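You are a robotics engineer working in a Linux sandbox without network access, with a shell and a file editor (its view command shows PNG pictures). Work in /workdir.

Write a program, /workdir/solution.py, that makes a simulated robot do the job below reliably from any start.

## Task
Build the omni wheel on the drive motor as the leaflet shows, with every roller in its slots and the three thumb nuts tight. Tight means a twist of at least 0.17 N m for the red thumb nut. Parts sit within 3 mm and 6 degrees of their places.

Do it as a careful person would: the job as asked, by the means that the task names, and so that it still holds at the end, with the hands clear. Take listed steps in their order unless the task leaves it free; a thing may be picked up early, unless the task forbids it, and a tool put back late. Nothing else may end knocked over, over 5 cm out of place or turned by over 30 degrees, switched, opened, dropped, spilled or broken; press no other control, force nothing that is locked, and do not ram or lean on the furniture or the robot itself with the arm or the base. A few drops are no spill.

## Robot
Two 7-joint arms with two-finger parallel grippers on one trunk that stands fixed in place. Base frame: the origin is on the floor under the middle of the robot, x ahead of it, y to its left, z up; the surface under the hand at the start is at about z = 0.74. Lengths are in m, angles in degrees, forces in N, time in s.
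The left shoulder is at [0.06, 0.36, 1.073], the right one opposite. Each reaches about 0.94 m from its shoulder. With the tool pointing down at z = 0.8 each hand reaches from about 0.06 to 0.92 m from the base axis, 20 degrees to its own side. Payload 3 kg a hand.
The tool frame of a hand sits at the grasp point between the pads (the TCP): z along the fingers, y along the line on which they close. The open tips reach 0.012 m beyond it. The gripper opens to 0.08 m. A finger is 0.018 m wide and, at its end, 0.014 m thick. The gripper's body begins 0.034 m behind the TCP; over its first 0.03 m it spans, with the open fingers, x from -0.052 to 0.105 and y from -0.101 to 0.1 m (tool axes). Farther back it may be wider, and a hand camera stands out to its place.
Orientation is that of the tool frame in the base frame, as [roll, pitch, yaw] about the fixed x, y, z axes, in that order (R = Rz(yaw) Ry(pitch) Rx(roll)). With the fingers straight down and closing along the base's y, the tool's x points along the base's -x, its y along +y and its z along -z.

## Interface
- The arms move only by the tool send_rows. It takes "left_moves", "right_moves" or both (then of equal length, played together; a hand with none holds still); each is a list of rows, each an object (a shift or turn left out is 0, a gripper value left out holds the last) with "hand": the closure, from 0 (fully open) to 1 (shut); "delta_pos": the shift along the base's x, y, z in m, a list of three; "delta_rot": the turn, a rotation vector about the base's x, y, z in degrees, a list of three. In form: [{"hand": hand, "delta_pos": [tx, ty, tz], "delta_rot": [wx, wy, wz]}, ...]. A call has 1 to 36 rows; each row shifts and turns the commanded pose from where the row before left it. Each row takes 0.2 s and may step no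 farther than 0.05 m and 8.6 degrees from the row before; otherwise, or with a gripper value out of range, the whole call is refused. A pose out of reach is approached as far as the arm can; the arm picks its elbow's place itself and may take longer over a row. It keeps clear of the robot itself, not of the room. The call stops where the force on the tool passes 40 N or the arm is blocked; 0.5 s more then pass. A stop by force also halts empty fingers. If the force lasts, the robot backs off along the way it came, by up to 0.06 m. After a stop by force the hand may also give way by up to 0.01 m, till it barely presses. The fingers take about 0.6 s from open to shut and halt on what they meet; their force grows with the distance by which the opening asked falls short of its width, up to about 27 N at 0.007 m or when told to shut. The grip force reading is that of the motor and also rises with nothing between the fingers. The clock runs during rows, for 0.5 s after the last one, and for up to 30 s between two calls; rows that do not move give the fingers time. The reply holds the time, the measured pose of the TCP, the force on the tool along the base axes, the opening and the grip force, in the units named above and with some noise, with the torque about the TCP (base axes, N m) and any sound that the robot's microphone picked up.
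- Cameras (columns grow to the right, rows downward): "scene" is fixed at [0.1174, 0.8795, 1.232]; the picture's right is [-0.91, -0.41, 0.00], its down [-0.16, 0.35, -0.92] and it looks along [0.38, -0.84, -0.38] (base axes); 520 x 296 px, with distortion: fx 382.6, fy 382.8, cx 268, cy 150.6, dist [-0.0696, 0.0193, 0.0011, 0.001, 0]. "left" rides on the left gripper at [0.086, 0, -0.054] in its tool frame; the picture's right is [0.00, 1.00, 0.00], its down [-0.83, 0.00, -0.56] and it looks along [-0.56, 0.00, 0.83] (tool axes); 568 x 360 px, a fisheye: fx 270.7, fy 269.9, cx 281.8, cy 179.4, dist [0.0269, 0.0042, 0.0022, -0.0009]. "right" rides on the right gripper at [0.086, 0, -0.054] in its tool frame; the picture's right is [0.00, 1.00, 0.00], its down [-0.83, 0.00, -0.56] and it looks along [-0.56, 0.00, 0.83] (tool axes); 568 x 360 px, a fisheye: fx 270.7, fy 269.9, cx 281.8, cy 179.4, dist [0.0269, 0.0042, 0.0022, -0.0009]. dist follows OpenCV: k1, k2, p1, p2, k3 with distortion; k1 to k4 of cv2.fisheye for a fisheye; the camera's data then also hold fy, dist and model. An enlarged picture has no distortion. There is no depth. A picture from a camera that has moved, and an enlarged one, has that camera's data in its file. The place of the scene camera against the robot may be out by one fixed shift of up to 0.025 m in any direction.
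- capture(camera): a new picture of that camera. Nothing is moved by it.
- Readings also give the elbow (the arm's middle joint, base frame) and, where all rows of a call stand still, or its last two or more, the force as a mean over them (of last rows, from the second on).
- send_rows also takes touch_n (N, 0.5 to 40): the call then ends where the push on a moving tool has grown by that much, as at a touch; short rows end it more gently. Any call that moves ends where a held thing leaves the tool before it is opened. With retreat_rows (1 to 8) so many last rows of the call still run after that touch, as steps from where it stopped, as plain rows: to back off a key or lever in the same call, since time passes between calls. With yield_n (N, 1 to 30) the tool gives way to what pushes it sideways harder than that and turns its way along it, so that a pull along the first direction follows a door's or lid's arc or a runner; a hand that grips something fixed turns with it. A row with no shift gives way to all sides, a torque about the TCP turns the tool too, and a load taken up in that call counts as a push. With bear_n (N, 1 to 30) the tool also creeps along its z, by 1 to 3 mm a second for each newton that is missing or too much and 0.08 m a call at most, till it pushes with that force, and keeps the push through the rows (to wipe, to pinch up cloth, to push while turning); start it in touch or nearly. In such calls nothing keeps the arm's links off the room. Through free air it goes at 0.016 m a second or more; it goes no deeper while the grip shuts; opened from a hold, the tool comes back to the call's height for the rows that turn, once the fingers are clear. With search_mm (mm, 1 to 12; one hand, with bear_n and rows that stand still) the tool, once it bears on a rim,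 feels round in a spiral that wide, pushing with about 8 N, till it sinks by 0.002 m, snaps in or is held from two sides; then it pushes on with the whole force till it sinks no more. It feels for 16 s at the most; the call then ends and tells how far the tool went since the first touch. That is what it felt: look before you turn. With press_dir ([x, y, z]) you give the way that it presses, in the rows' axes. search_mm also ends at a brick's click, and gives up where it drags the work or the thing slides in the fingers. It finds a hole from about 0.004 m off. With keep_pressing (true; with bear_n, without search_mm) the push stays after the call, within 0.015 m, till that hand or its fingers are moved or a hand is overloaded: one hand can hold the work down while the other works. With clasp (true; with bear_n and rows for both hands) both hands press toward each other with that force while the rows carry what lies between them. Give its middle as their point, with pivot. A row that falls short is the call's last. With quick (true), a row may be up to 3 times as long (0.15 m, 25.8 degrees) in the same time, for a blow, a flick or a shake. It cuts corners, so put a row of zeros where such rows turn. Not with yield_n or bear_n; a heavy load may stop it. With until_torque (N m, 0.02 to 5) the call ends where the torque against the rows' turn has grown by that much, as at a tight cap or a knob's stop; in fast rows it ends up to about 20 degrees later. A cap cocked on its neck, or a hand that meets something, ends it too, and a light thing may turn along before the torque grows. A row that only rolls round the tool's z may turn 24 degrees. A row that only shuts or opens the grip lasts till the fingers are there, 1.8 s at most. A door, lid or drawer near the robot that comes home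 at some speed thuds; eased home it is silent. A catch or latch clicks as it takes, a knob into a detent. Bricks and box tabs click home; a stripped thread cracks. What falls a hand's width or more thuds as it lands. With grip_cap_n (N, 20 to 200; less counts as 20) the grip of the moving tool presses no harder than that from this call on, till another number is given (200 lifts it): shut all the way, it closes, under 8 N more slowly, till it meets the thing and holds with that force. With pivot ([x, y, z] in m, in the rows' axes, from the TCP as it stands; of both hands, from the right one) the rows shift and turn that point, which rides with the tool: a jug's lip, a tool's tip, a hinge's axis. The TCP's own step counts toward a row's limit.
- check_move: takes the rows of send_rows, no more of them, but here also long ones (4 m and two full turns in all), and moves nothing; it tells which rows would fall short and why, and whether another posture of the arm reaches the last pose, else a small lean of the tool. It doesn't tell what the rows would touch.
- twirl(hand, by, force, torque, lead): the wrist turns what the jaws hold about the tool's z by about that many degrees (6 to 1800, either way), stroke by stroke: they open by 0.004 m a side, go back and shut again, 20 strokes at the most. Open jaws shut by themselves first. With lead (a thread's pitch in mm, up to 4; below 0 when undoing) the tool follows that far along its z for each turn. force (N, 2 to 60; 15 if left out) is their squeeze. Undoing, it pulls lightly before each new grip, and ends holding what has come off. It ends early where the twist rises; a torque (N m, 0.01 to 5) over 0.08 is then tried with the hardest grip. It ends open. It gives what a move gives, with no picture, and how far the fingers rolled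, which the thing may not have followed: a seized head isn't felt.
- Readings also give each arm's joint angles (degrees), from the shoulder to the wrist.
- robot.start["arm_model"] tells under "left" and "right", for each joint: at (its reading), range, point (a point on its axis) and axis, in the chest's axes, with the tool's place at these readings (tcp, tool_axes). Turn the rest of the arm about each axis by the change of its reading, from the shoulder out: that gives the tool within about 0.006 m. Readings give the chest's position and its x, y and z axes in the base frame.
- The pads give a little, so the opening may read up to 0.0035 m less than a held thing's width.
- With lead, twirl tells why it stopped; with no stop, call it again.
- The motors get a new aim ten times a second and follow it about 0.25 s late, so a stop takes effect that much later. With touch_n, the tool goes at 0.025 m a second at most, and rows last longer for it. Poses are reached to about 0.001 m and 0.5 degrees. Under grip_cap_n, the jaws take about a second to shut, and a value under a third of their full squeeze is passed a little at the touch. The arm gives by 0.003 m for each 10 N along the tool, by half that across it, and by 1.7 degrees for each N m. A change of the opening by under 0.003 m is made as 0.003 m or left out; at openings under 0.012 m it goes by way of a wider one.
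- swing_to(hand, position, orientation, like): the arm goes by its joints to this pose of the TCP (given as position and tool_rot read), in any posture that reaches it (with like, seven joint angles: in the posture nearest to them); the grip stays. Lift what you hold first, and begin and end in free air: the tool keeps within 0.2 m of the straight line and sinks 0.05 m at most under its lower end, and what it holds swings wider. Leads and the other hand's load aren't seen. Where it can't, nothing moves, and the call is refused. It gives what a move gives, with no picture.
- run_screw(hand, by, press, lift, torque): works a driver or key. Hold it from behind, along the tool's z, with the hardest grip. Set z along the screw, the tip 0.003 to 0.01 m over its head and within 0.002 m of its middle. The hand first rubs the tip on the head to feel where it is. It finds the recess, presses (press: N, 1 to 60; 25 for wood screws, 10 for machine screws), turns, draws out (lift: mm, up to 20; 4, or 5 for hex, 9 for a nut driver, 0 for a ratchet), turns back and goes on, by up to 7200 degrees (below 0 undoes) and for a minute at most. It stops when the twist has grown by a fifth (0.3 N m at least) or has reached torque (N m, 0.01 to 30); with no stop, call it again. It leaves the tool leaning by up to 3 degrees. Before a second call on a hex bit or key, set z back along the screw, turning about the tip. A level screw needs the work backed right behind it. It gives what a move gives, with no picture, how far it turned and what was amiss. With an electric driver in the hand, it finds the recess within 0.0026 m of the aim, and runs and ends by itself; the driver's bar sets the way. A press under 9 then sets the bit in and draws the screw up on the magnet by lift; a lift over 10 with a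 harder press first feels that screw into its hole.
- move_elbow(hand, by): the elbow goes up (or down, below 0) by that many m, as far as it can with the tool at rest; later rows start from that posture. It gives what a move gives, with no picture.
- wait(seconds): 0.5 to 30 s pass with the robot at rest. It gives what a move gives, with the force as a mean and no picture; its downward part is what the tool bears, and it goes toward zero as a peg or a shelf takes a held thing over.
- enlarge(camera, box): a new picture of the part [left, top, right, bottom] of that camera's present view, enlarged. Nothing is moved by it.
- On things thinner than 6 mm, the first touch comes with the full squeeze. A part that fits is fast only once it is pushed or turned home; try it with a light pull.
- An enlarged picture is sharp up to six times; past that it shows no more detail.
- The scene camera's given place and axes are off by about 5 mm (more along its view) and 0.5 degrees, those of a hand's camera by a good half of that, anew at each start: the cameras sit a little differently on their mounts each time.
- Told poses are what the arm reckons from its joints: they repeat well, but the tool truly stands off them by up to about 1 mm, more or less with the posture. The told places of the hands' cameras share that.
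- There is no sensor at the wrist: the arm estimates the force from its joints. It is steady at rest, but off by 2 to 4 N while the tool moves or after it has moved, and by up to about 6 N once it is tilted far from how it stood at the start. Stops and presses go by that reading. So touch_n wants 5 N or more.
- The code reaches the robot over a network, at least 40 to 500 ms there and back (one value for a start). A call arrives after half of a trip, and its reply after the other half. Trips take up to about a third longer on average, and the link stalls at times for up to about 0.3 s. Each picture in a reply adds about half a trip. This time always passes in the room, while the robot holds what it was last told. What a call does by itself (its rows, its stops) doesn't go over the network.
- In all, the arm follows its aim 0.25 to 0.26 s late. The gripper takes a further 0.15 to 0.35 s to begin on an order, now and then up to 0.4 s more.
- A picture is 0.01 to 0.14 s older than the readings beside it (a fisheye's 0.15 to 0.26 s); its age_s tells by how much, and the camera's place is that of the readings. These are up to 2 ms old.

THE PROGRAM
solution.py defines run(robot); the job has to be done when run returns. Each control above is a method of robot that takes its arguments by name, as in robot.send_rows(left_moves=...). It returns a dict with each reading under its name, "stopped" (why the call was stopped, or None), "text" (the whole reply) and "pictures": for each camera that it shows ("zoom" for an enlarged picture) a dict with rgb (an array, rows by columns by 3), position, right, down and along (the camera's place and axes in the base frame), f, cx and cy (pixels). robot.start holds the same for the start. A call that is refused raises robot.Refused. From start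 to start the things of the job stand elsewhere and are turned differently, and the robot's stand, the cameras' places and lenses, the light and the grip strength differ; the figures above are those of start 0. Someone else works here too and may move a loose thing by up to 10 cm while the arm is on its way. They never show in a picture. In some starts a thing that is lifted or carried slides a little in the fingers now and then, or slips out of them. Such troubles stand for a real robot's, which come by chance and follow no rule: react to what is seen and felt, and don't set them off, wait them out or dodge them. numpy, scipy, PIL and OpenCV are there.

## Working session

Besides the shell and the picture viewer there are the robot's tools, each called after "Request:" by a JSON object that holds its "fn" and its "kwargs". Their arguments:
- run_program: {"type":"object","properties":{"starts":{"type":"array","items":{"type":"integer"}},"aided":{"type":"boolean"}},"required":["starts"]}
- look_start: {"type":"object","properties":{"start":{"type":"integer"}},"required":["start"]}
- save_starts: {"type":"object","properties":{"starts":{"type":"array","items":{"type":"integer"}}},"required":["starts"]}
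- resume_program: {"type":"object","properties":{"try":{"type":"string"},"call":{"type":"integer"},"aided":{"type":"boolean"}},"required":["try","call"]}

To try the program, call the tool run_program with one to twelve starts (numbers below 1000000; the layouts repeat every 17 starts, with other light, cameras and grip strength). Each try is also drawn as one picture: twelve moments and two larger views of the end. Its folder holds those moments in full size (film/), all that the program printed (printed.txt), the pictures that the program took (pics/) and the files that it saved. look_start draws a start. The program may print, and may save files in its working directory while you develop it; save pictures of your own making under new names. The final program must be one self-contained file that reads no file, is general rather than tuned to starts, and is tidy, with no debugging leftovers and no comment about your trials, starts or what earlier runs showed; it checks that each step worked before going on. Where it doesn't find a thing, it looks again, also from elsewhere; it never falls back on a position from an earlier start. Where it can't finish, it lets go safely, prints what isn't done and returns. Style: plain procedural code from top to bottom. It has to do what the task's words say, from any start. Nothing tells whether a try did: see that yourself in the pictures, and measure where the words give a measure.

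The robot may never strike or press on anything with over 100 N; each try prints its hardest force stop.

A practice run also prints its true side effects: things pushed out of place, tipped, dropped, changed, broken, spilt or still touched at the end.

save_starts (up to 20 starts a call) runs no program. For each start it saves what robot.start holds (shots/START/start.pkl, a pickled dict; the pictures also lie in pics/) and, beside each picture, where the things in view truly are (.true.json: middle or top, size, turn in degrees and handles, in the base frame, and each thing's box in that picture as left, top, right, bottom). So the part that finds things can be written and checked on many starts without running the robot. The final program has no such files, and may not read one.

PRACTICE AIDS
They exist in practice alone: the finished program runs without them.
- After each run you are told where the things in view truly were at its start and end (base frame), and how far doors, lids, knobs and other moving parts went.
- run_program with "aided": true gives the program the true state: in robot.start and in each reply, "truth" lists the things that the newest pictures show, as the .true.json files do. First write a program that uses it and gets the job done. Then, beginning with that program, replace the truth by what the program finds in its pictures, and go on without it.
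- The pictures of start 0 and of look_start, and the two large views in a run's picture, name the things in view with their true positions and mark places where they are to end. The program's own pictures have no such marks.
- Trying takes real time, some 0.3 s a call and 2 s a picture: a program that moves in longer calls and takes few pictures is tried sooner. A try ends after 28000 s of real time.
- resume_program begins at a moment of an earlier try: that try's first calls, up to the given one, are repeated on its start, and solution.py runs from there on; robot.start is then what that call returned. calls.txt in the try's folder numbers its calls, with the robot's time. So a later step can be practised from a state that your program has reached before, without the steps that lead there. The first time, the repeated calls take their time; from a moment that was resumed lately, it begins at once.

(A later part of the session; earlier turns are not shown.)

```bash
cd /workdir; ls; wc -l src/*.py; cat mk.sh; cat src/00_head.py src/10_parts.py src/20_vision.py
```

```text
blob.py
dev
mk.sh
pics
runs
shots
solution.py
src
start0
tmp
   89 src/00_head.py
  160 src/10_parts.py
  138 src/20_vision.py
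  170 src/25_finding.py
  248 src/30_arms.py
   80 src/35_cameras.py
  160 src/40_scene.py
  188 src/50_planning.py
  106 src/60_handling.py
  319 src/70_steps.py
 1658 total
#!/bin/sh
cd /workdir; cat src/*.py "$@" > solution.py; python3 -m py_compile solution.py && rm -rf __pycache__ && wc -l solution.py
"""Builds the omni wheel on the drive motor in the order of the leaflet.

Bush, grey plate, six rollers, orange plate, six rollers, white plate, clamp ring, three thumb nuts.
Parts are found by fitting their outlines to the hand cameras' pictures. Lengths are in m, angles
in degrees unless said otherwise. A pose is a pair (position, rotation matrix) in the base frame.
"""
import cv2
import numpy as np
from scipy.optimize import least_squares
from scipy.spatial.transform import Rotation

HANDS = ("left", "right")
UP = np.array([0.0, 0.0, 1.0])
DOWN = np.diag([-1.0, 1.0, -1.0])
state = {}


class Trouble(Exception):
    """A step did not work and may be tried again."""


# ---------------------------------------------------------------- geometry

def turn(vector):
    """Rotation matrix of a rotation vector in radians."""
    return cv2.Rodrigues(np.asarray(vector, float))[0]


def rot_x(angle):
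    return turn([np.radians(angle), 0, 0])


def rot_y(angle):
    return turn([0, np.radians(angle), 0])


def rot_z(angle):
    return turn([0, 0, np.radians(angle)])


def heading(vector):
    return np.degrees(np.arctan2(vector[1], vector[0]))


def direction(angle):
    return np.array([np.cos(np.radians(angle)), np.sin(np.radians(angle)), 0.0])


def wrap(angle, period=360.0):
    return (angle + period / 2) % period - period / 2


def lean_of(axis):
    """Angle between an axis and the vertical."""
    return np.degrees(np.arccos(min(1.0, abs(axis[2]))))


def apart(a, b):
    """Horizontal distance."""
    return np.hypot(a[0] - b[0], a[1] - b[1])


def placed(pose, points):
    return np.asarray(points) @ pose[1].T + pose[0]


def compose(outer, inner):
    return placed(outer, inner[0]), outer[1] @ inner[1]


def inverse(pose):
    return -pose[1].T @ pose[0], pose[1].T


def raised(pose, height):
    return pose[0] + height * UP, pose[1]


def circle(radius, z, count, centre=(0.0, 0.0)):
    angles = np.arange(count) * 2 * np.pi / count
    return np.c_[centre[0] + radius * np.cos(angles), centre[1] + radius * np.sin(angles), np.full(count, z)]


def box(xs, ys, zs, step=1.0):
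    """Points that fill a box."""
    axes = [np.linspace(a, b, 1 + max(1, int(np.ceil((b - a) / step)))) for a, b in (xs, ys, zs)]
    return np.stack(np.meshgrid(*axes), -1).reshape(-1, 3)


# ---------------------------------------------------------------- the parts

TABLE = 0.74
BOLT_CIRCLE = 0.029
HUB_RADIUS = 0.044
STAR_RADIUS = 0.0745
GAP_HALF = 0.01975
ROLLER_CIRCLE = 0.0625
ROLLER_RADIUS = 0.0125
ROLLER_HALF = 0.019
AXLE_RADIUS = 0.003
AXLE_HALF = 0.027
POCKET_SINK = 0.0035
BASE_HALF = 0.0641
BASE_TOP = 0.0089
BODY_RADIUS = 0.0399
FLANGE_TOP = 0.0658
SHAFT_TOP = 0.108
STUD_TOP = 0.131
NUT_RADIUS = 0.0125
NUT_HEIGHT = 0.016
BUSH_RADIUS = 0.0124
BUSH_HEIGHT = 0.044
LEAFLET_HALF = 0.21
STUDS = [BOLT_CIRCLE * direction(120 * k) for k in range(3)]


def stacked(pieces):
    return tuple(np.vstack(part) for part in zip(*pieces))


def rim(radius, z, count, centre=(0.0, 0.0), outward=1.0):
    """Outline of a level circle: points, normals and tangents."""
    normals = circle(1.0, 0.0, count)
    return circle(radius, z, count, centre), outward * normals, np.cross(UP, normals)


def line(start, end, z, count):
    """Outline of a level straight edge that has the solid on its left."""
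    start, end = np.r_[start, z], np.r_[end, z]
    tangent = (end - start) / np.linalg.norm(end - start)
    points = start + (np.arange(count)[:, None] + 0.5) / count * (end - start)
    return points, np.tile(np.cross(tangent, UP), (count, 1)), np.tile(tangent, (count, 1))


def turned(piece, angle):
    return tuple(part @ rot_z(angle).T for part in piece)


def chosen(piece, keep):
    return tuple(part[keep] for part in piece)


def facing_away(piece, eye):
    """The top edges whose side walls the eye does not see."""
    return chosen(piece, np.sum(piece[1] * (eye - piece[0]), 1) < 0)


def not_behind(piece, eye, radius, top, centre=(0.0, 0.0)):
    """The points that an upright cylinder does not hide from the eye."""
    start, ray = piece[0][:, :2] - centre[:2], eye - piece[0]
    share = np.clip(-np.sum(start * ray[:, :2], 1) / (np.sum(ray[:, :2] ** 2, 1) + 1e-12),
                    0, np.maximum(0, (top - piece[0][:, 2]) / ray[:, 2]))
    return chosen(piece, np.linalg.norm(start + share[:, None] * ray[:, :2], axis=1) > radius)


def lathe(profile, eye, step, centre=(0.0, 0.0)):
    """Silhouette of a convex body turned about z; the profile lists (radius, z) from below."""
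    profile = np.array(profile, float)
    offset = np.r_[centre[:2], 0.0]
    eye = eye - offset
    far, bearing = max(1e-6, np.hypot(eye[0], eye[1])), np.arctan2(eye[1], eye[0])
    edges = np.diff(profile, axis=0)
    lengths = np.linalg.norm(edges, axis=1)
    faces = np.c_[edges[:, 1], -edges[:, 0]] / lengths[:, None]
    pieces = [(np.zeros((0, 3)),) * 3]
    for (r, z), edge, length, (out, up) in zip(profile, edges, lengths, faces):
        cosine = (r - up * (eye[2] - z) / out) / far if out > 1e-6 else 2.0
        if abs(cosine) < 0.98:
            count = max(1, round(length / step))
            stations = np.array([r, z]) + (np.arange(count)[:, None] + 0.5) / count * edge
            for angle in (bearing + np.arccos(cosine), bearing - np.arccos(cosine)):
                radial = np.array([np.cos(angle), np.sin(angle), 0.0])
                pieces.append((stations[:, :1] * radial + stations[:, 1:] * UP + offset,
                               np.tile(out * radial + up * UP, (count, 1)),
                               np.tile(edge[0] * radial + edge[1] * UP, (count, 1)) / length))
    for (r, z), below, above in zip(profile[1:-1], faces[:-1], faces[1:]):
        points, radial, tangents = rim(r, z, max(12, round(2 * np.pi * r / step)))
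        front = [np.sum((out * radial + up * UP) * (eye - points), 1) > 0 for out, up in (below, above)]
        normals = (below[0] + above[0]) * radial + (below[1] + above[1]) * UP
        pieces.append(chosen((points + offset, normals, tangents), front[0] != front[1]))
    return stacked(pieces)


def drum(radius, bottom, top, centre=(0.0, 0.0)):
    """Points on the top and the two rims of an upright cylinder."""
    rings = [(r, top) for r in np.arange(radius, 0, -0.008)] + [(radius, bottom)]
    return np.vstack([circle(r, z, max(8, round(r * 1200)), centre) for r, z in rings])


def bolt_holes(radius):
    return stacked([rim(radius, 0.0, 14, BOLT_CIRCLE * direction(60 * k), -1.0) for k in range(6)])


def star_plate(colour, thickness, gaps_at):
    """A star plate. Its frame lies in the top face with x through a bolt hole; gaps_at is the angle of a gap."""
    holes = stacked([bolt_holes(0.0037), rim(0.013, 0.0, 30, outward=-1.0)])
    sector = stacked([chosen(rim(HUB_RADIUS, 0.0, 90), np.abs(wrap(np.arange(90) * 4.0)) < 22),
                      line((0.044, GAP_HALF), (0.057, GAP_HALF), 0.0, 6),
                      line((0.057, -GAP_HALF), (0.044, -GAP_HALF), 0.0, 6),
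                      turned(line((STAR_RADIUS, -0.011), (STAR_RADIUS, 0.011), 0.0, 9), 30)])
    outer = stacked([turned(sector, gaps_at + 60 * k) for k in range(6)])
    return {"name": colour + " star plate", "colour": colour, "height": thickness, "gaps_at": gaps_at, "sway": 2,
            "edges": stacked([holes, outer]), "outline": lambda eye: stacked([holes, facing_away(outer, eye)]),
            "cloud": drum(STAR_RADIUS + 0.001, -thickness, 0.0)}


def motor_outline(eye):
    """The motor's frame lies on the table, with x through a stud."""
    foot = rim(BODY_RADIUS, BASE_TOP, 60)
    pieces = [not_behind(stacked([facing_away(BASE_EDGES, eye), BASE_SCREWS]), eye, BODY_RADIUS + 0.004, FLANGE_TOP),
              chosen(foot, np.sum(foot[1] * (eye - foot[0]), 1) > 0.02), rim(0.03815, FLANGE_TOP, 60),
              lathe([(0.008, FLANGE_TOP + 0.002), (0.008, SHAFT_TOP - 0.002)], eye, 0.003), rim(0.00655, SHAFT_TOP, 24)]
    for stud in STUDS:
        pieces += [lathe([(0.0029, FLANGE_TOP + 0.002), (0.003, STUD_TOP - 0.002)], eye, 0.003, stud),
                   rim(0.002, STUD_TOP, 12, stud)]
    return stacked(pieces)


BASE_EDGES = stacked([turned(line((BASE_HALF, -0.06), (BASE_HALF, 0.06), BASE_TOP, 30), 90 * k) for k in range(4)])
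BASE_SCREWS = stacked([turned(rim(0.00335, BASE_TOP + 0.001, 12, (0.04485, 0.04485)), 90 * k) for k in range(4)])
MOTOR = {"name": "drive motor", "outline": motor_outline,
         "cloud": np.vstack([circle(0.08, 0.0, 12), circle(0.023, STUD_TOP, 12)])}
GREY = star_plate("grey", 0.012, 0)
ORANGE = star_plate("orange", 0.028, 30)
WHITE = star_plate("white", 0.008, 30)
RING_EDGES = stacked([bolt_holes(0.00373), rim(0.0186, 0.0, 40, outward=-1.0), rim(0.0387, 0.0, 80)])
RING = {"name": "clamp ring", "colour": "metal", "height": 0.007, "sway": 2, "cloud": drum(0.039, -0.007, 0.0),
        "edges": RING_EDGES, "outline": lambda eye: RING_EDGES}
BARREL = ([(0.0088, -ROLLER_HALF)] + [(ROLLER_RADIUS - 6.7 * z * z, z) for z in np.linspace(-0.0177, 0.0177, 9)]
          + [(0.0088, ROLLER_HALF)])
BARREL_CLOUD = np.vstack([circle(r, z, 16) for r, z in BARREL])
ROLLER = {"name": "blue roller", "colour": "blue", "tint": (-0.7, 0.0, 0.7), "height": ROLLER_RADIUS, "sway": 2, "bore": 0.0,
          "rests": [rot_z(angle) @ rot_y(90) for angle in range(0, 180, 10)], "body": BARREL_CLOUD,
          "outline": lambda eye: lathe([(0, -ROLLER_HALF)] + BARREL + [(0, ROLLER_HALF)], eye, 0.001),
          "cloud": np.vstack([BARREL_CLOUD, drum(AXLE_RADIUS, -AXLE_HALF, AXLE_HALF)])}
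NUT_HEAD = [(0, -0.01), (NUT_RADIUS, -0.01), (NUT_RADIUS, -0.001), (0.0115, 0.0), (0, 0.0)]
NUT = {"name": "red thumb nut", "colour": "red", "height": NUT_HEIGHT, "sway": 2, "bore": 0.003, "rests": [np.eye(3)],
       "outline": lambda eye: stacked([rim(0.0115, 0.0, 60) if np.linalg.norm(eye) < 0.25 else lathe(NUT_HEAD, eye, 0.001),
                                       rim(0.00335, 0.0, 24, outward=-1.0)]),
       "body": drum(NUT_RADIUS, -0.01, 0.0), "cloud": drum(NUT_RADIUS, -NUT_HEIGHT, 0.0)}
BUSH_WALL = [(0, -BUSH_HEIGHT), (0.0118, -BUSH_HEIGHT), (BUSH_RADIUS, 0.0006 - BUSH_HEIGHT), (BUSH_RADIUS, -0.0006),
             (0.0118, 0.0), (0, 0.0)]
BUSH_CLOUD = drum(BUSH_RADIUS, -BUSH_HEIGHT, 0.0)
BUSH = {"name": "brass bush", "colour": "brass", "height": BUSH_HEIGHT, "sway": 0.5, "bore": 0.009, "rests": [np.eye(3)],
        "outline": lambda eye: stacked([lathe(BUSH_WALL, eye, 0.0015), rim(0.00833, 0.0, 36, outward=-1.0)]),
        "body": BUSH_CLOUD, "cloud": BUSH_CLOUD}
LEAFLET_CLOUD = box((0.0, 0.3), (-LEAFLET_HALF - 0.005, LEAFLET_HALF + 0.005), (0.0, 0.0), 0.012) @ rot_y(-60).T


# ---------------------------------------------------------------- fitting outlines to pictures

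def project(view, points):
    local = (np.asarray(points) - view["pose"][0]) @ view["pose"][1]
    return view["centre"] + view["f"] * local[..., :2] / np.maximum(local[..., 2:], 1e-3)


def on_plane(view, pixels, z):
    """Where the rays through these pixels meet a level plane."""
    flat = (np.asarray(pixels, float) - view["centre"]) / view["f"]
    rays = np.concatenate([flat, np.ones_like(flat[..., :1])], -1) @ view["pose"][1].T
    return view["pose"][0] + rays * (z - view["pose"][0][2]) / np.minimum(rays[..., 2:], -0.05)


def sample(image, pixels):
    pixels = np.asarray(pixels, np.float32)
    grid = pixels if pixels.ndim == 3 else pixels[None]
    values = cv2.remap(image, grid[..., 0], grid[..., 1], cv2.INTER_LINEAR, borderMode=cv2.BORDER_CONSTANT)
    return values if pixels.ndim == 3 else values[0]


def silhouette(view, cloud):
    return cv2.convexHull(np.round(np.clip(project(view, cloud), -4000, 4000)).astype(np.int32))


def unhidden(view, clouds):
    """Mask of the pixels that neither the hand nor one of these convex clouds covers."""
    mask = np.zeros(view["image"].shape[:2], np.uint8)
    mask[3:-3, 3:-3] = 1
    for cloud in list(clouds) + view["hand"]:
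        if ((cloud - view["pose"][0]) @ view["pose"][1][:, 2]).min() > 0.005:
            cv2.fillConvexPoly(mask, silhouette(view, cloud), 0)
    return cv2.erode(mask, np.ones((5, 5), np.uint8))


def find_edges(view, points, normals, tangents, reach, tint):
    """For each outline point the nearest strong edge across it: pixel, unit normal and whether one was found.

    With a tint (weights of red, green and blue) only edges count at which that tint fades outward.
    """
    pixels = project(view, points)
    along = project(view, points + 1e-4 * tangents) - pixels
    along /= np.linalg.norm(along, axis=1, keepdims=True) + 1e-12
    across = np.c_[along[:, 1], -along[:, 0]]
    across *= np.where(np.sum(across * (project(view, points + 1e-4 * normals) - pixels), 1) < 0, -1, 1)[:, None]
    steps = np.arange(-reach - 1, reach + 1.01, 0.5)
    lines = pixels[:, None] + steps[None, :, None] * across[:, None]
    profile = sum(sample(view["image"], lines + k * along[:, None]) for k in (-1.5, 0, 1.5)) / 3
    slope = profile[:, 3:] - profile[:, :-3]
    steps = (steps[3:] + steps[:-3]) / 2
    strength = np.linalg.norm(slope, axis=2) if tint is None else np.maximum(-slope @ np.array(tint), 0)
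    middle = strength[:, 1:-1]
    peaks = (middle >= strength[:, :-2]) & (middle > strength[:, 2:]) & (middle > 3.0)
    score = np.where(peaks, np.sqrt(middle) * np.exp(-0.5 * (steps[1:-1] / reach) ** 2), 0)
    best, rows = score.argmax(1) + 1, np.arange(len(points))
    a, b, c = strength[rows, best - 1], strength[rows, best], strength[rows, best + 1]
    offset = steps[best] + np.clip(0.25 * (a - c) / np.minimum(a - 2 * b + c, -1e-6), -0.25, 0.25)
    return pixels + offset[:, None] * across, across, score.max(1) > 0


def visible_outline(view, shape, pose, mask):
    points, normals, tangents = shape["outline"](placed(inverse(pose), view["pose"][0]))
    if len(points):
        seen = sample(mask, project(view, placed(pose, points))) > 0
        points, normals, tangents = points[seen], normals[seen], tangents[seen]
    return points, normals, tangents


def match_outline(view, shape, pose, mask, reach):
    """Outline points of the shape with the edges found for them, and how many were looked for."""
    points, normals, tangents = visible_outline(view, shape, pose, mask)
    if len(points) < 12:
        return np.zeros((0, 3)), np.zeros((0, 2)), np.zeros((0, 2)), 1
    pixels, across, found = find_edges(view, placed(pose, points), normals @ pose[1].T, tangents @ pose[1].T,
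                                       np.ceil(reach), shape.get("tint"))
    return points[found], pixels[found], across[found], len(points)


def misfit(view, pose, match):
    points, pixels, across, _ = match
    return np.sum((project(view, placed(pose, points)) - pixels) * across, 1)


def pixels_per_metre(view, point):
    return view["f"] / max(0.02, (point - view["pose"][0]) @ view["pose"][1][:, 2])


def softened(errors):
    """Residuals whose squares grow slowly for outliers."""
    return np.sign(errors) * np.sqrt(np.log1p(errors ** 2))


def spans(view, point, reach):
    """Shrinking distances in pixels within which to look for edges."""
    density = pixels_per_metre(view, point)
    last = max(2.0, 0.0004 * density)
    return np.r_[np.geomspace(max(last, reach * density), last, 5), last]


def agreement(view, pose, match, span):
    return np.sum(np.abs(misfit(view, pose, match)) < 0.45 * span) / match[3]


def fit(view, shape, guess, spread, reach=0.003, hiding=()):
    """Pose of a shape from its edges, and the share of its outline that agrees with the picture.

    spread: how far the guess may be off, as (sideways, in height, in lean, in heading).
    """
    sideways, height, lean, head = spread
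    scale = np.array([sideways, sideways, height, np.radians(lean), np.radians(lean), np.radians(head)])
    mask = unhidden(view, hiding)

    def moved(x):
        return guess[0] + x[:3] * scale[:3], turn(x[3:] * scale[3:]) @ guess[1]

    def cost(x):
        return np.r_[softened(4 * misfit(view, moved(x), match) / span), x]

    x = np.zeros(6)
    for span in spans(view, guess[0], reach):
        match = match_outline(view, shape, moved(x), mask, span)
        x = least_squares(cost, x, method="lm", max_nfev=60).x
    return moved(x), agreement(view, moved(x), match, span)


def fit_closely(view, shape, guess, spread, reach, hiding=()):
    """A fit that starts anew from other distances and reaches until the outline agrees."""
    eye = view["pose"][0]
    best = fit(view, shape, guess, spread, reach, hiding)
    ray = (best[0][0] - eye) / np.linalg.norm(best[0][0] - eye)
    nearest = eye + ray * ((guess[0] - eye) @ ray)
    starts = [(nearest + depth * ray, 0.0008) for depth in (0.0, 0.004, -0.004)] + [(guess[0], reach / 3), (guess[0], 2 * reach)]
    for position, span in starts:
        if best[1] < 0.95:
            best = max(best, fit(view, shape, (position, guess[1]), spread, span, hiding), key=lambda result: result[1])
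    return best
```

```bash
cd /workdir; cat src/25_finding.py src/30_arms.py src/35_cameras.py
```

```text
# ---------------------------------------------------------------- finding things in a picture

WOOD = np.array([185, 156, 121], np.float32)


def ramp(values, low, high):
    return np.clip((values - low) / (high - low), 0, 1).astype(np.float32)


def balanced(image):
    """The picture with its colours scaled so that the wooden table top has its usual colour."""
    red, green, blue = np.moveaxis(image + 4, -1, 0)
    wood = (np.abs(green / red - 0.87) < 0.13) & (np.abs(blue / green - 0.73) < 0.12) & (red > 90)
    return image * (WOOD / np.median(image[wood], 0)) if wood.mean() > 0.02 else image


def colour_map(image, colour):
    """How well each pixel of a balanced picture has the named colour, from 0 to 1."""
    red, green, blue = np.moveaxis(image + 4, -1, 0)
    neutral = ramp(np.abs(red - blue) / (red + blue), 0.16, 0.1) * ramp(np.abs(red - green) / (red + green), 0.1, 0.06)
    light = WOOD[0]
    return {"blue": lambda: ramp((blue - red) / (blue + red), 0.2, 0.34) * ramp(blue, 22, 36),
            "red": lambda: ramp(green / red, 0.44, 0.34) * ramp(red, 28, 40),
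            "brass": lambda: ramp(blue / green, 0.65, 0.55) * ramp(green / red, 0.52, 0.6),
            "orange": lambda: ramp(green / red, 0.74, 0.66) * ramp(blue / red, 0.52, 0.44),
            "grey": lambda: neutral * ramp(green / light, 0.8, 0.66),
            "white": lambda: neutral * ramp(green / light, 0.66, 0.8),
            "metal": lambda: neutral * ramp(green / light, 0.3, 0.45)}[colour]()


def plan_of(view, centre, half, grain, hiding):
    """The picture laid flat on the level plane through a centre, the mask of what is seen there, and the places."""
    steps = np.arange(-round(half / grain), round(half / grain) + 1) * grain
    places = centre + np.stack(np.meshgrid(steps, steps, [0.0]), -1)[:, :, 0]
    pixels = project(view, places)
    blur = 0.4 * grain * pixels_per_metre(view, centre)
    image = balanced(cv2.GaussianBlur(view["image"], (0, 0), blur) if blur > 0.8 else view["image"])
    return sample(image, pixels), sample(unhidden(view, hiding), pixels), places


def cast(view, points, centre):
    """Where points appear in a plan, relative to its centre."""
    return (on_plane(view, project(view, points), centre[2]) - centre)[:, :2]


def correlate(field, kernel):
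    return cv2.filter2D(field.astype(np.float32), -1, kernel.astype(np.float32), borderType=cv2.BORDER_CONSTANT)


def match_edges(view, outlines, centre, half, grain, hiding, colour=None):
    """The best match among outlines, given about the centre: its score, its number and where the centre goes."""
    image, seen, places = plan_of(view, centre, half, grain, hiding)
    dx, dy = (cv2.Sobel(image, cv2.CV_32F, a, 1 - a) / 8 for a in (1, 0))
    field = np.sum((dx + 1j * dy) ** 2, 2) / (np.sum(dx ** 2 + dy ** 2, 2) + 60) * seen
    gate = 1.0
    if colour:
        size = round(0.06 / grain) | 1
        gate = ramp(cv2.blur(colour_map(image, colour) * seen, (size, size)), 0.2, 0.4)
    best = (0.0, 0, centre)
    for number, (points, _, tangents) in enumerate(outlines):
        flat = cast(view, centre + points, centre)
        along = (cast(view, centre + points + 1e-4 * tangents, centre) - flat) @ [1, 1j]
        reach = int(np.abs(flat).max() / grain) + 2
        kernel = np.zeros((2 * reach + 1,) * 2, complex)
        cells = np.round(flat / grain).astype(int) + reach
        np.add.at(kernel, (cells[:, 1], cells[:, 0]), -(along / np.abs(along)) ** 2 / len(points))
        scores = (correlate(field.real, kernel.real) + correlate(field.imag, kernel.imag)) * gate
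        peak = np.unravel_index(scores.argmax(), scores.shape)
        if scores[peak] > best[0]:
            best = (scores[peak], number, places[peak])
    return best


def footprint(view, z):
    """Middle and half width of what a picture shows of a level plane."""
    size = view["image"].shape[0]
    corners = on_plane(view, [[0, 0], [0, size], [size, 0], [size, size]], z)
    corners[:, :2] = np.clip(corners[:, :2], view["pose"][0][:2] - 0.42, view["pose"][0][:2] + 0.42)
    return (corners.min(0) + corners.max(0)) / 2, np.ptp(corners, axis=0).max() / 2


def find_flat(view, shape, hiding):
    """A plate or the ring on the table, as a list of at most one pose."""
    centre, half = footprint(view, TABLE + shape["height"])
    angles = np.arange(0, 60, 3)
    score, number, place = match_edges(view, [turned(shape["edges"], angle) for angle in angles],
                                       centre, half, 0.0014, hiding, shape["colour"])
    if score < 0.52:
        return []
    pose, quality = fit(view, shape, (place, rot_z(angles[number])), (0.003, 0.003, 1, 3), 0.002, hiding)
    return [pose] if quality > 0.6 else []


def find_small(view, shape, hiding, floor=TABLE):
    """Poses of all rollers, nuts or bushes in a picture, by their colour and then their edges."""
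    grain, reach = 0.001, 48
    centre, half = footprint(view, floor + shape["height"])
    image, seen, places = plan_of(view, centre, half, grain, hiding)
    tinted = colour_map(image, shape["colour"]) * seen
    count, labels, stats, _ = cv2.connectedComponentsWithStats((tinted > 0.5).astype(np.uint8))
    found = []
    for left, top, width, height, area in stats[1:]:
        if area < 60 or max(width, height) > 150:
            continue
        window = np.s_[max(0, top - 12):top + height + 12, max(0, left - 12):left + width + 12]
        middle = places[top + height // 2, left + width // 2]
        bodies = np.zeros((len(shape["rests"]), 2 * reach + 1, 2 * reach + 1), np.uint8)
        for body, frame in zip(bodies, shape["rests"]):
            flat = cast(view, placed((middle, frame), shape["body"]), middle)
            cv2.fillConvexPoly(body, cv2.convexHull(np.round(flat / grain + reach).astype(np.int32)), 1)
        bands = [cv2.dilate(body, np.ones((7, 7), np.uint8)) - body for body in bodies]
        cv2.circle(bodies[0], (reach, reach), round(shape["bore"] / grain), 0, -1)
        rest = tinted[window].copy()
        for _ in range(4):
            scores = np.array([correlate(rest, body / body.sum() - 0.6 * band / band.sum())
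                               for body, band in zip(bodies, bands)])
            number, row, column = np.unravel_index(scores.argmax(), scores.shape)
            if scores[number, row, column] < 0.33:
                break
            guess = (places[window][row, column], shape["rests"][number])
            taken = cv2.warpAffine(bodies[number], np.float32([[1, 0, column - reach], [0, 1, row - reach]]), rest.shape[::-1])
            rest[taken > 0] = 0
            pose, quality = fit(view, shape, guess, (0.003, 0.002, 0.3, 8), 0.003, hiding)
            if quality > 0.74 and all(apart(pose[0], other[0]) > 0.015 for other in found):
                lowest = max(pose[0][2], centre[2])
                found.append((on_plane(view, project(view, pose[0]), lowest), pose[1]))
    return found


def find_leaflet(view):
    """Pose of the leaflet's foot: the middle of its lower edge, with x pointing behind it."""
    grain = 0.003
    centre, half = footprint(view, TABLE)
    image, seen, places = plan_of(view, centre, half + 0.06, grain, ())
    paper = (colour_map(image, "metal") - 0.5) * seen
    steps = np.arange(-90, 91) * grain
    grid = np.stack(np.meshgrid(steps, steps, [0.0]), -1)[:, :, 0]
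    best = (0.0, None)
    for angle in np.arange(-24, 25, 1.5):
        behind, across, _ = np.moveaxis(np.abs(grid @ rot_z(angle) - [-1, 0, 0]) - [1, 0, 0], -1, 0)
        inside = (behind > 0) & (behind < 0.04) & (across < LEAFLET_HALF)
        outside = (behind > -0.015) & (behind < 0.025) & (across < LEAFLET_HALF + 0.04) & ~inside
        scores = correlate(paper, inside / inside.sum() - outside / outside.sum())
        peak = np.unravel_index(scores.argmax(), scores.shape)
        if scores[peak] > best[0]:
            best = (scores[peak], (places[peak], rot_z(angle)))
    return best[1] if best[0] > 0.45 else None


def find_motor(view, hiding):
    """Rough pose of the motor by its square base; which way the studs stand is left open."""
    centre, half = footprint(view, TABLE + BASE_TOP)
    angles = np.arange(0, 90, 3)
    score, number, place = match_edges(view, [turned(BASE_EDGES, angle) for angle in angles],
                                       centre, half, 0.0014, hiding, "metal")
    return (place - BASE_TOP * UP, rot_z(angles[number])) if score > 0.45 else None


def match_pose(view, shape, guess, turns):
    """The pose of the motor or of a plate within 0.11 m of a guess, trying these turns of it: the score and the pose."""
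    frames = [rot_z(angle) @ guess[1] for angle in turns]
    middle = FLANGE_TOP * UP * (shape is MOTOR)
    outlines = []
    for frame in frames:
        points, normals, tangents = shape["outline"](placed(inverse((guess[0], frame)), view["pose"][0]))
        outlines.append((points @ frame.T - middle, normals @ frame.T, tangents @ frame.T))
    score, number, place = match_edges(view, outlines, guess[0] + middle, 0.11, 0.0008, ())
    return score, (place - middle, frames[number])


# ---------------------------------------------------------------- the arms

FINGERTIP = 0.012


def command(name, **arguments):
    robot = state["robot"]
    try:
        state["reading"] = getattr(robot, name)(**arguments)
    except robot.Refused as refusal:
        raise Trouble("%s was refused: %s" % (name, refusal))
    return state["reading"]


def tool(hand):
    reading = state["reading"]
    return (np.array(reading[hand + "_position"], float),
            Rotation.from_euler("xyz", reading[hand + "_tool_rot"], degrees=True).as_matrix())


def opening(hand):
    return state["reading"][hand + "_opening"]


def joint_angles(hand):
    return np.array(state["reading"][hand + "_joint angles"], float)


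def other_hand(hand):
    return HANDS[hand == "left"]


def side(hand):
    return 1 if hand == "left" else -1


def shoulder(hand):
    start = state["robot"].start
    return np.array(start["chest position"]) + np.array(start["arm_model"][hand]["point"][1]) @ start["chest axes"]


def forward(hand, joints):
    """Tool positions, tool axes and Jacobians for rows of joint angles."""
    start = state["robot"].start
    model = start["arm_model"][hand]
    frames = np.tile(np.array(start["chest axes"], float).T, (len(joints), 1, 1))
    origins = np.array(start["chest position"], float)
    axes, points = [], []
    for k in range(7):
        axis, point = np.array(model["axis"][k]) / np.linalg.norm(model["axis"][k]), np.array(model["point"][k])
        axes.append(frames @ axis)
        points.append(frames @ point + origins)
        frames = frames @ Rotation.from_rotvec(np.radians(joints[:, k:k + 1] - model["at"][k]) * axis).as_matrix()
        origins = points[-1] - frames @ point
    positions = frames @ np.array(model["tcp"]) + origins
    axes, points = np.stack(axes, 2), np.stack(points, 2)
    jacobians = np.concatenate([np.cross(axes, positions[:, :, None] - points, axis=1), axes], 1)
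    return positions, frames @ np.array(model["tool_axes"]).T, jacobians


def postures(hand, poses):
    """Elbow-up joint angles for these tool poses, and how awkward each is (infinite out of reach)."""
    positions, frames = (np.array(part) for part in zip(*poses))
    limits = np.array(state["robot"].start["arm_model"][hand]["range"], float)
    limits[3, 0] = 38.0
    joints = np.tile([0.0, 10.0, 0.0, 120.0, 0.0, 50.0, 0.0], (len(poses), 1))
    free = [0, 1, 3, 4, 5, 6]
    for step in range(32):
        at, axes, jacobians = forward(hand, joints)
        if step < 8:
            twist = np.cross(axes[:, :, 2], frames[:, :, 2])
        else:
            twist = Rotation.from_matrix(frames @ axes.transpose(0, 2, 1)).as_rotvec()
        error = np.c_[positions - at, twist]
        jacobians = jacobians[:, :, free]
        normal = jacobians.transpose(0, 2, 1) @ jacobians + 1e-4 * np.eye(6)
        change = np.degrees(np.linalg.solve(normal, jacobians.transpose(0, 2, 1) @ error[:, :, None])[:, :, 0])
        joints[:, free] += change * np.minimum(1, 25 / (np.abs(change).max(1, keepdims=True) + 1e-9))
        joints[:, :6] = np.clip(joints[:, :6], limits[:6, 0], limits[:6, 1])
    joints[:, 6] = limits[6].mean() + wrap(joints[:, 6] - limits[6].mean())
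    margins = np.minimum(joints - limits[:, 0], limits[:, 1] - joints)
    awkward = np.sum(np.maximum(0, 1 - margins / 25) ** 2, 1)
    own, other = shoulder(hand)[:2], shoulder(other_hand(hand))[:2]
    reach = positions[:, :2] - own
    nearest = own + np.clip(reach @ (other - own) / np.sum(reach ** 2, 1), 0, 1)[:, None] * reach
    possible = (np.abs(error).max(1) < 1e-3) & (margins.min(1) > 3) & (np.linalg.norm(nearest - other, axis=1) > 0.24)
    return joints, np.where(possible, awkward, np.inf)


def hand_blocks(width):
    """The hand as blocks in the tool frame: x from, x to, |y| from, |y| to, z of the end nearest to the tips."""
    half = width / 2
    return np.array([[-0.009, 0.009, half, half + 0.0145, FINGERTIP],
                     [-0.01, 0.01, half + 0.007, half + 0.02, -0.005],
                     [-0.0105, 0.0105, half + 0.014, half + 0.026, -0.013],
                     [-0.021, 0.021, -1.0, 0.102, -0.034],
                     [-0.052, -0.021, -1.0, 0.02, -0.043],
                     [0.021, 0.08, -1.0, 0.016, -0.056],
                     [0.08, 0.1, -1.0, 0.016, -0.048],
                     [0.1, 0.113, -1.0, 0.016, -0.056]])


def clearance(pose, width, cloud):
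    """Least distance from the hand, and all that stands above it, to a cloud of points or to the table."""
    blocks = hand_blocks(width)
    heights = (pose[0][2] - TABLE + np.minimum(blocks[:, 0] * pose[1][2, 0], blocks[:, 1] * pose[1][2, 0])
               - blocks[:, 3] * abs(pose[1][2, 1]) + blocks[:, 4] * pose[1][2, 2])
    local = (cloud - pose[0]) @ pose[1]
    x, y, z = local[np.abs(local[:, :2]).max(1) < 0.15].T[:, :, None]
    gaps = np.stack([np.maximum(blocks[:, 0] - x, x - blocks[:, 1]),
                     np.maximum(blocks[:, 2] - np.abs(y), np.abs(y) - blocks[:, 3]), z - blocks[:, 4]])
    distances = np.linalg.norm(np.maximum(gaps, 0), axis=0) + np.minimum(gaps.max(0), 0)
    return min(distances.min(initial=1.0), heights.min() + 0.003)


def move(hand, pose, step=0.03, **options):
    """A straight move of the tool; tells why it was stopped, if it was."""
    position, frame = tool(hand)
    shift, twist = pose[0] - position, Rotation.from_matrix(pose[1] @ frame.T).as_rotvec(degrees=True)
    count = int(np.clip(np.ceil(max(np.linalg.norm(shift) / step, np.linalg.norm(twist) / 6)), 1, 36))
    row = {"delta_pos": (shift / count).tolist(), "delta_rot": (twist / count).tolist()}
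    return command("send_rows", **{hand + "_moves": [row] * count}, **options)["stopped"]


def feel(hand, pose, force=8.0):
    """A slow move that ends at a touch."""
    return move(hand, pose, 0.004, touch_n=force)


def settle(hand, pose):
    """Takes out what the joints' friction left of a move's error."""
    for _ in range(3):
        if np.linalg.norm(pose[0] - tool(hand)[0]) > 0.0004:
            move(hand, pose)


def wiggle(hand, centre, size):
    """Presses down lightly while circling and turning to and fro about a point, so that a part finds its way in."""
    start = tool(hand)
    poses = [compose((centre - 0.002 * UP + size * direction(angle), rot_z(1200 * size * direction(2 * angle)[1])),
                     (start[0] - centre, start[1])) for angle in range(0, 361, 20)]
    poses = [start] + poses + [raised(start, -0.002)]
    rows = [{"delta_pos": (b[0] - a[0]).tolist(), "delta_rot": Rotation.from_matrix(b[1] @ a[1].T).as_rotvec(degrees=True).tolist()}
            for a, b in zip(poses, poses[1:])]
    command("send_rows", **{hand + "_moves": rows})


def roll(hand, angle, step, sink=0.0, **options):
    """Turns the upright tool about itself, anticlockwise from above; tells why it was stopped, if it was."""
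    count = max(1, int(np.ceil(abs(angle) / step)))
    rows = [{"delta_rot": (-angle / count * tool(hand)[1][:, 2]).tolist()}] * count
    return command("send_rows", **{hand + "_moves": [{"delta_pos": [0.0, 0.0, -sink]}] * (sink > 0) + rows}, **options)["stopped"]


def rise(hand):
    """Draws the hand back from whatever it is near, until it is well over the studs."""
    position, frame = tool(hand)
    height = TABLE + STUD_TOP + 0.08 - position[2]
    if height > 0.005:
        way = UP if position[2] > TABLE + FLANGE_TOP else frame[:, 2] / frame[2, 2]
        move(hand, (position + height * way, frame), 0.015)


def set_fingers(hand, width):
    command("send_rows", **{hand + "_moves": [{"hand": float(1 - width / 0.08)}]})
    return opening(hand)


def way_is_clear(hand, start, end):
    """Whether the hand and its load stay clear of everything on the way between two postures."""
    positions, frames, _ = forward(hand, start + np.linspace(0, 1, 20)[1:-1, None] * (end - start))
    cloud, load = obstacles(), state["load"][hand]
    for pose in zip(positions, frames):
        if clearance(pose, opening(hand), cloud) < 0.012:
            return False
        if load:
            carried = placed(compose(pose, load["held"]), load["shape"]["cloud"])
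            low, high = carried.min(0) - 0.012, carried.max(0) + 0.012
            if np.any(np.all(cloud > low, 1) & np.all(cloud[:, :2] < high[:2], 1)):
                return False
    return True


def find_way(hand, start, end):
    """Postures that lead from one posture to another, over higher ones where the direct way is not clear."""
    for back in (0, 8, 16, 28):
        higher = [0, -back, 0, -back / 2, 0, back / 2, 0]
        shares = (0.25, 0.75) if back or abs(end[0] - start[0]) > 60 else ()
        way = [start] + [start + share * (end - start) + higher for share in shares] + [end]
        if all(way_is_clear(hand, a, b) for a, b in zip(way, way[1:])):
            return way[1:]
    raise Trouble("the %s arm has no clear way" % hand)


def swing(hand, pose):
    """Takes the tool through free air to a pose."""
    joints, awkward = postures(hand, [pose])
    if not np.isfinite(awkward[0]):
        raise Trouble("the %s arm does not reach there" % hand)
    for posture in find_way(hand, joint_angles(hand), joints[0]):
        positions, frames, _ = forward(hand, posture[None])
        stopped = command("swing_to", hand=hand, position=positions[0].tolist(), like=posture.tolist(),
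                          orientation=Rotation.from_matrix(frames[0]).as_euler("xyz", degrees=True).tolist())["stopped"]
        if stopped:
            raise Trouble("the %s arm was stopped on its way: %s" % (hand, stopped))


def parking(hand):
    return np.array([0.36, side(hand) * 0.68, 1.2]), rot_z(side(hand) * 45) @ DOWN


def parked(hand):
    return np.linalg.norm(tool(hand)[0] - parking(hand)[0]) < 0.05


def park(hand):
    if not parked(hand):
        swing(hand, parking(hand))


def travel(hand, pose):
    """Sends the other arm out of the way and this one to a pose."""
    state["aim"] = (hand, pose)
    park(other_hand(hand))
    swing(hand, pose)


def reach_costs(hand, poses, hovers):
    """How ill each pose suits an arm that comes to it from a pose above. Aims that have failed cost more."""
    joints, awkward = postures(hand, poses + hovers)
    wrist = np.abs(joints[:len(poses), 6] - joint_angles(hand)[6]) / 900
    failures = [sum(arm == hand and apart(aim[0], hover[0]) < 0.025 and np.trace(aim[1].T @ hover[1]) > 2.7
                    for arm, aim in state["failed"]) for hover in hovers]
    return awkward[:len(poses)] + 0.5 * awkward[len(poses):] + wrist + np.array(failures) + 0.6 * parked(hand)


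def travel_to_any(poses, hands=HANDS):
    """Takes the hand that suits best to the one of these poses that suits it best, and tells which hand it is."""
    cloud = obstacles()
    cramped = [0.0 if clearance(pose, 0.08, cloud) > 0.015 else np.inf for pose in poses]
    costs = np.array([reach_costs(hand, poses, poses) + cramped for hand in hands])
    if not np.isfinite(costs.min()):
        raise Trouble("no arm reaches there")
    row, column = np.unravel_index(costs.argmin(), costs.shape)
    travel(hands[row], poses[column])
    return hands[row]


# ---------------------------------------------------------------- the hand cameras

MOUNT = (np.array([0.086, 0.0, -0.0547]), rot_y(-34.26) @ rot_z(90))


def camera_on(pose, correction):
    """The camera's pose for a tool pose; the correction is the mount's shift (m) and turn (radians)."""
    return compose(pose, (MOUNT[0] + correction[:3], turn(correction[3:]) @ MOUNT[1]))


def finger_clouds(pose, width):
    pad = box((-0.0095, 0.0095), (width / 2 - 0.0005, width / 2 + 0.015), (-0.006, FINGERTIP + 0.0005))
    stem = np.vstack([box((-0.01, 0.01), (width / 2 + 0.005, width / 2 + 0.015), (-0.006, -0.004)),
                      box((-0.011, 0.011), (width / 2 + 0.013, width / 2 + 0.027), (-0.034, -0.02))])
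    body = box((-0.021, 0.021), (0.0, 0.102), (-0.04, -0.033))
    return [placed(pose, part * [1, sign, 1]) for part in (pad, stem, body) for sign in (-1, 1)]


def fisheye_pixels(hand, points):
    lens = state["robot"].start["pictures"][hand]
    local = placed(inverse(camera_on(tool(hand), state["mount"][hand])), points)
    across = np.maximum(np.hypot(local[:, 0], local[:, 1]), 1e-9)
    angle = np.arctan2(across, local[:, 2])
    angle = angle * (1 + sum(k * angle ** (2 * n + 2) for n, k in enumerate(lens["dist"])))
    return np.array([lens["cx"], lens["cy"]]) + lens["f"] * (angle / across)[:, None] * local[:, :2]


def look(hand, points):
    """An enlarged picture, taken at rest, that shows these points as far as the lens does."""
    command("wait", seconds=0.5)
    rows, columns = state["robot"].start["pictures"][hand]["rgb"].shape[:2]
    pixels = fisheye_pixels(hand, np.asarray(points))
    low, high = np.clip([pixels.min(0), pixels.max(0)], 0, [columns, rows])
    half = np.clip((high - low).max() / 2, 45, rows / 2)
    middle = np.clip((low + high) / 2, half, [columns - half, rows - half])
    picture = state["robot"].enlarge(camera=hand, box=[int(edge) for edge in np.r_[middle - half, middle + half]])
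    picture = picture["pictures"]["zoom"]
    axes = Rotation.from_matrix(np.array([picture["right"], picture["down"], picture["along"]]).T).as_matrix()
    pose = (tool(hand)[0], axes @ MOUNT[1].T)
    return {"image": cv2.GaussianBlur(picture["rgb"].astype(np.float32), (0, 0), 0.8), "f": picture["f"],
            "centre": np.array([picture["cx"], picture["cy"]]), "tool": pose,
            "pose": camera_on(pose, state["mount"][hand]), "hand": finger_clouds(pose, opening(hand))}


def viewpoint(point, distance, yaw, tilt, slant):
    """Tool pose that has the camera this far from a point, which it sees at a slant from the vertical.

    At yaw 0 the camera looks away from the robot; a tilt turns its axis from 34 degrees toward straight down.
    """
    frame = rot_z(yaw) @ rot_y(tilt) @ DOWN
    eye = point + distance * (np.cos(np.radians(slant)) * UP - np.sin(np.radians(slant)) * direction(yaw))
    return eye - frame @ MOUNT[0], frame


def solve_mount(views, motors):
    """The mount's correction and the motor's pose that explain all views, given the motor as each view has it.

    Also tells how well the worst view agrees with them.
    """
    start = (np.r_[np.mean([pose[0][:2] for pose in motors], 0), TABLE], motors[0][1])
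    scale = np.r_[[0.005] * 3, [0.007] * 3, 0.02, 0.02, 0.001, 0.1]

    def unpacked(x):
        x = x * scale
        return [dict(view, pose=camera_on(view["tool"], x[:6])) for view in views], (start[0] + x[6:9], turn(x[9] * UP) @ start[1])

    def cost(x):
        corrected, motor = unpacked(x)
        return np.concatenate([0.4 * softened(4 * misfit(view, motor, match) / span)
                               for view, match in zip(corrected, matches)] + [x])

    x = np.zeros(10)
    matches = [match_outline(view, MOTOR, pose, unhidden(view, ()), 2) for view, pose in zip(views, motors)]
    for span in (40, 8, 6, 4, 3, 2, 2):
        x = least_squares(cost, x, method="lm").x
        corrected, motor = unpacked(x)
        matches = [match_outline(view, MOTOR, motor, unhidden(view, ()), min(span, 8)) for view in corrected]
    return (x * scale)[:6], motor, min(agreement(view, motor, match, 2) for view, match in zip(corrected, matches))
```

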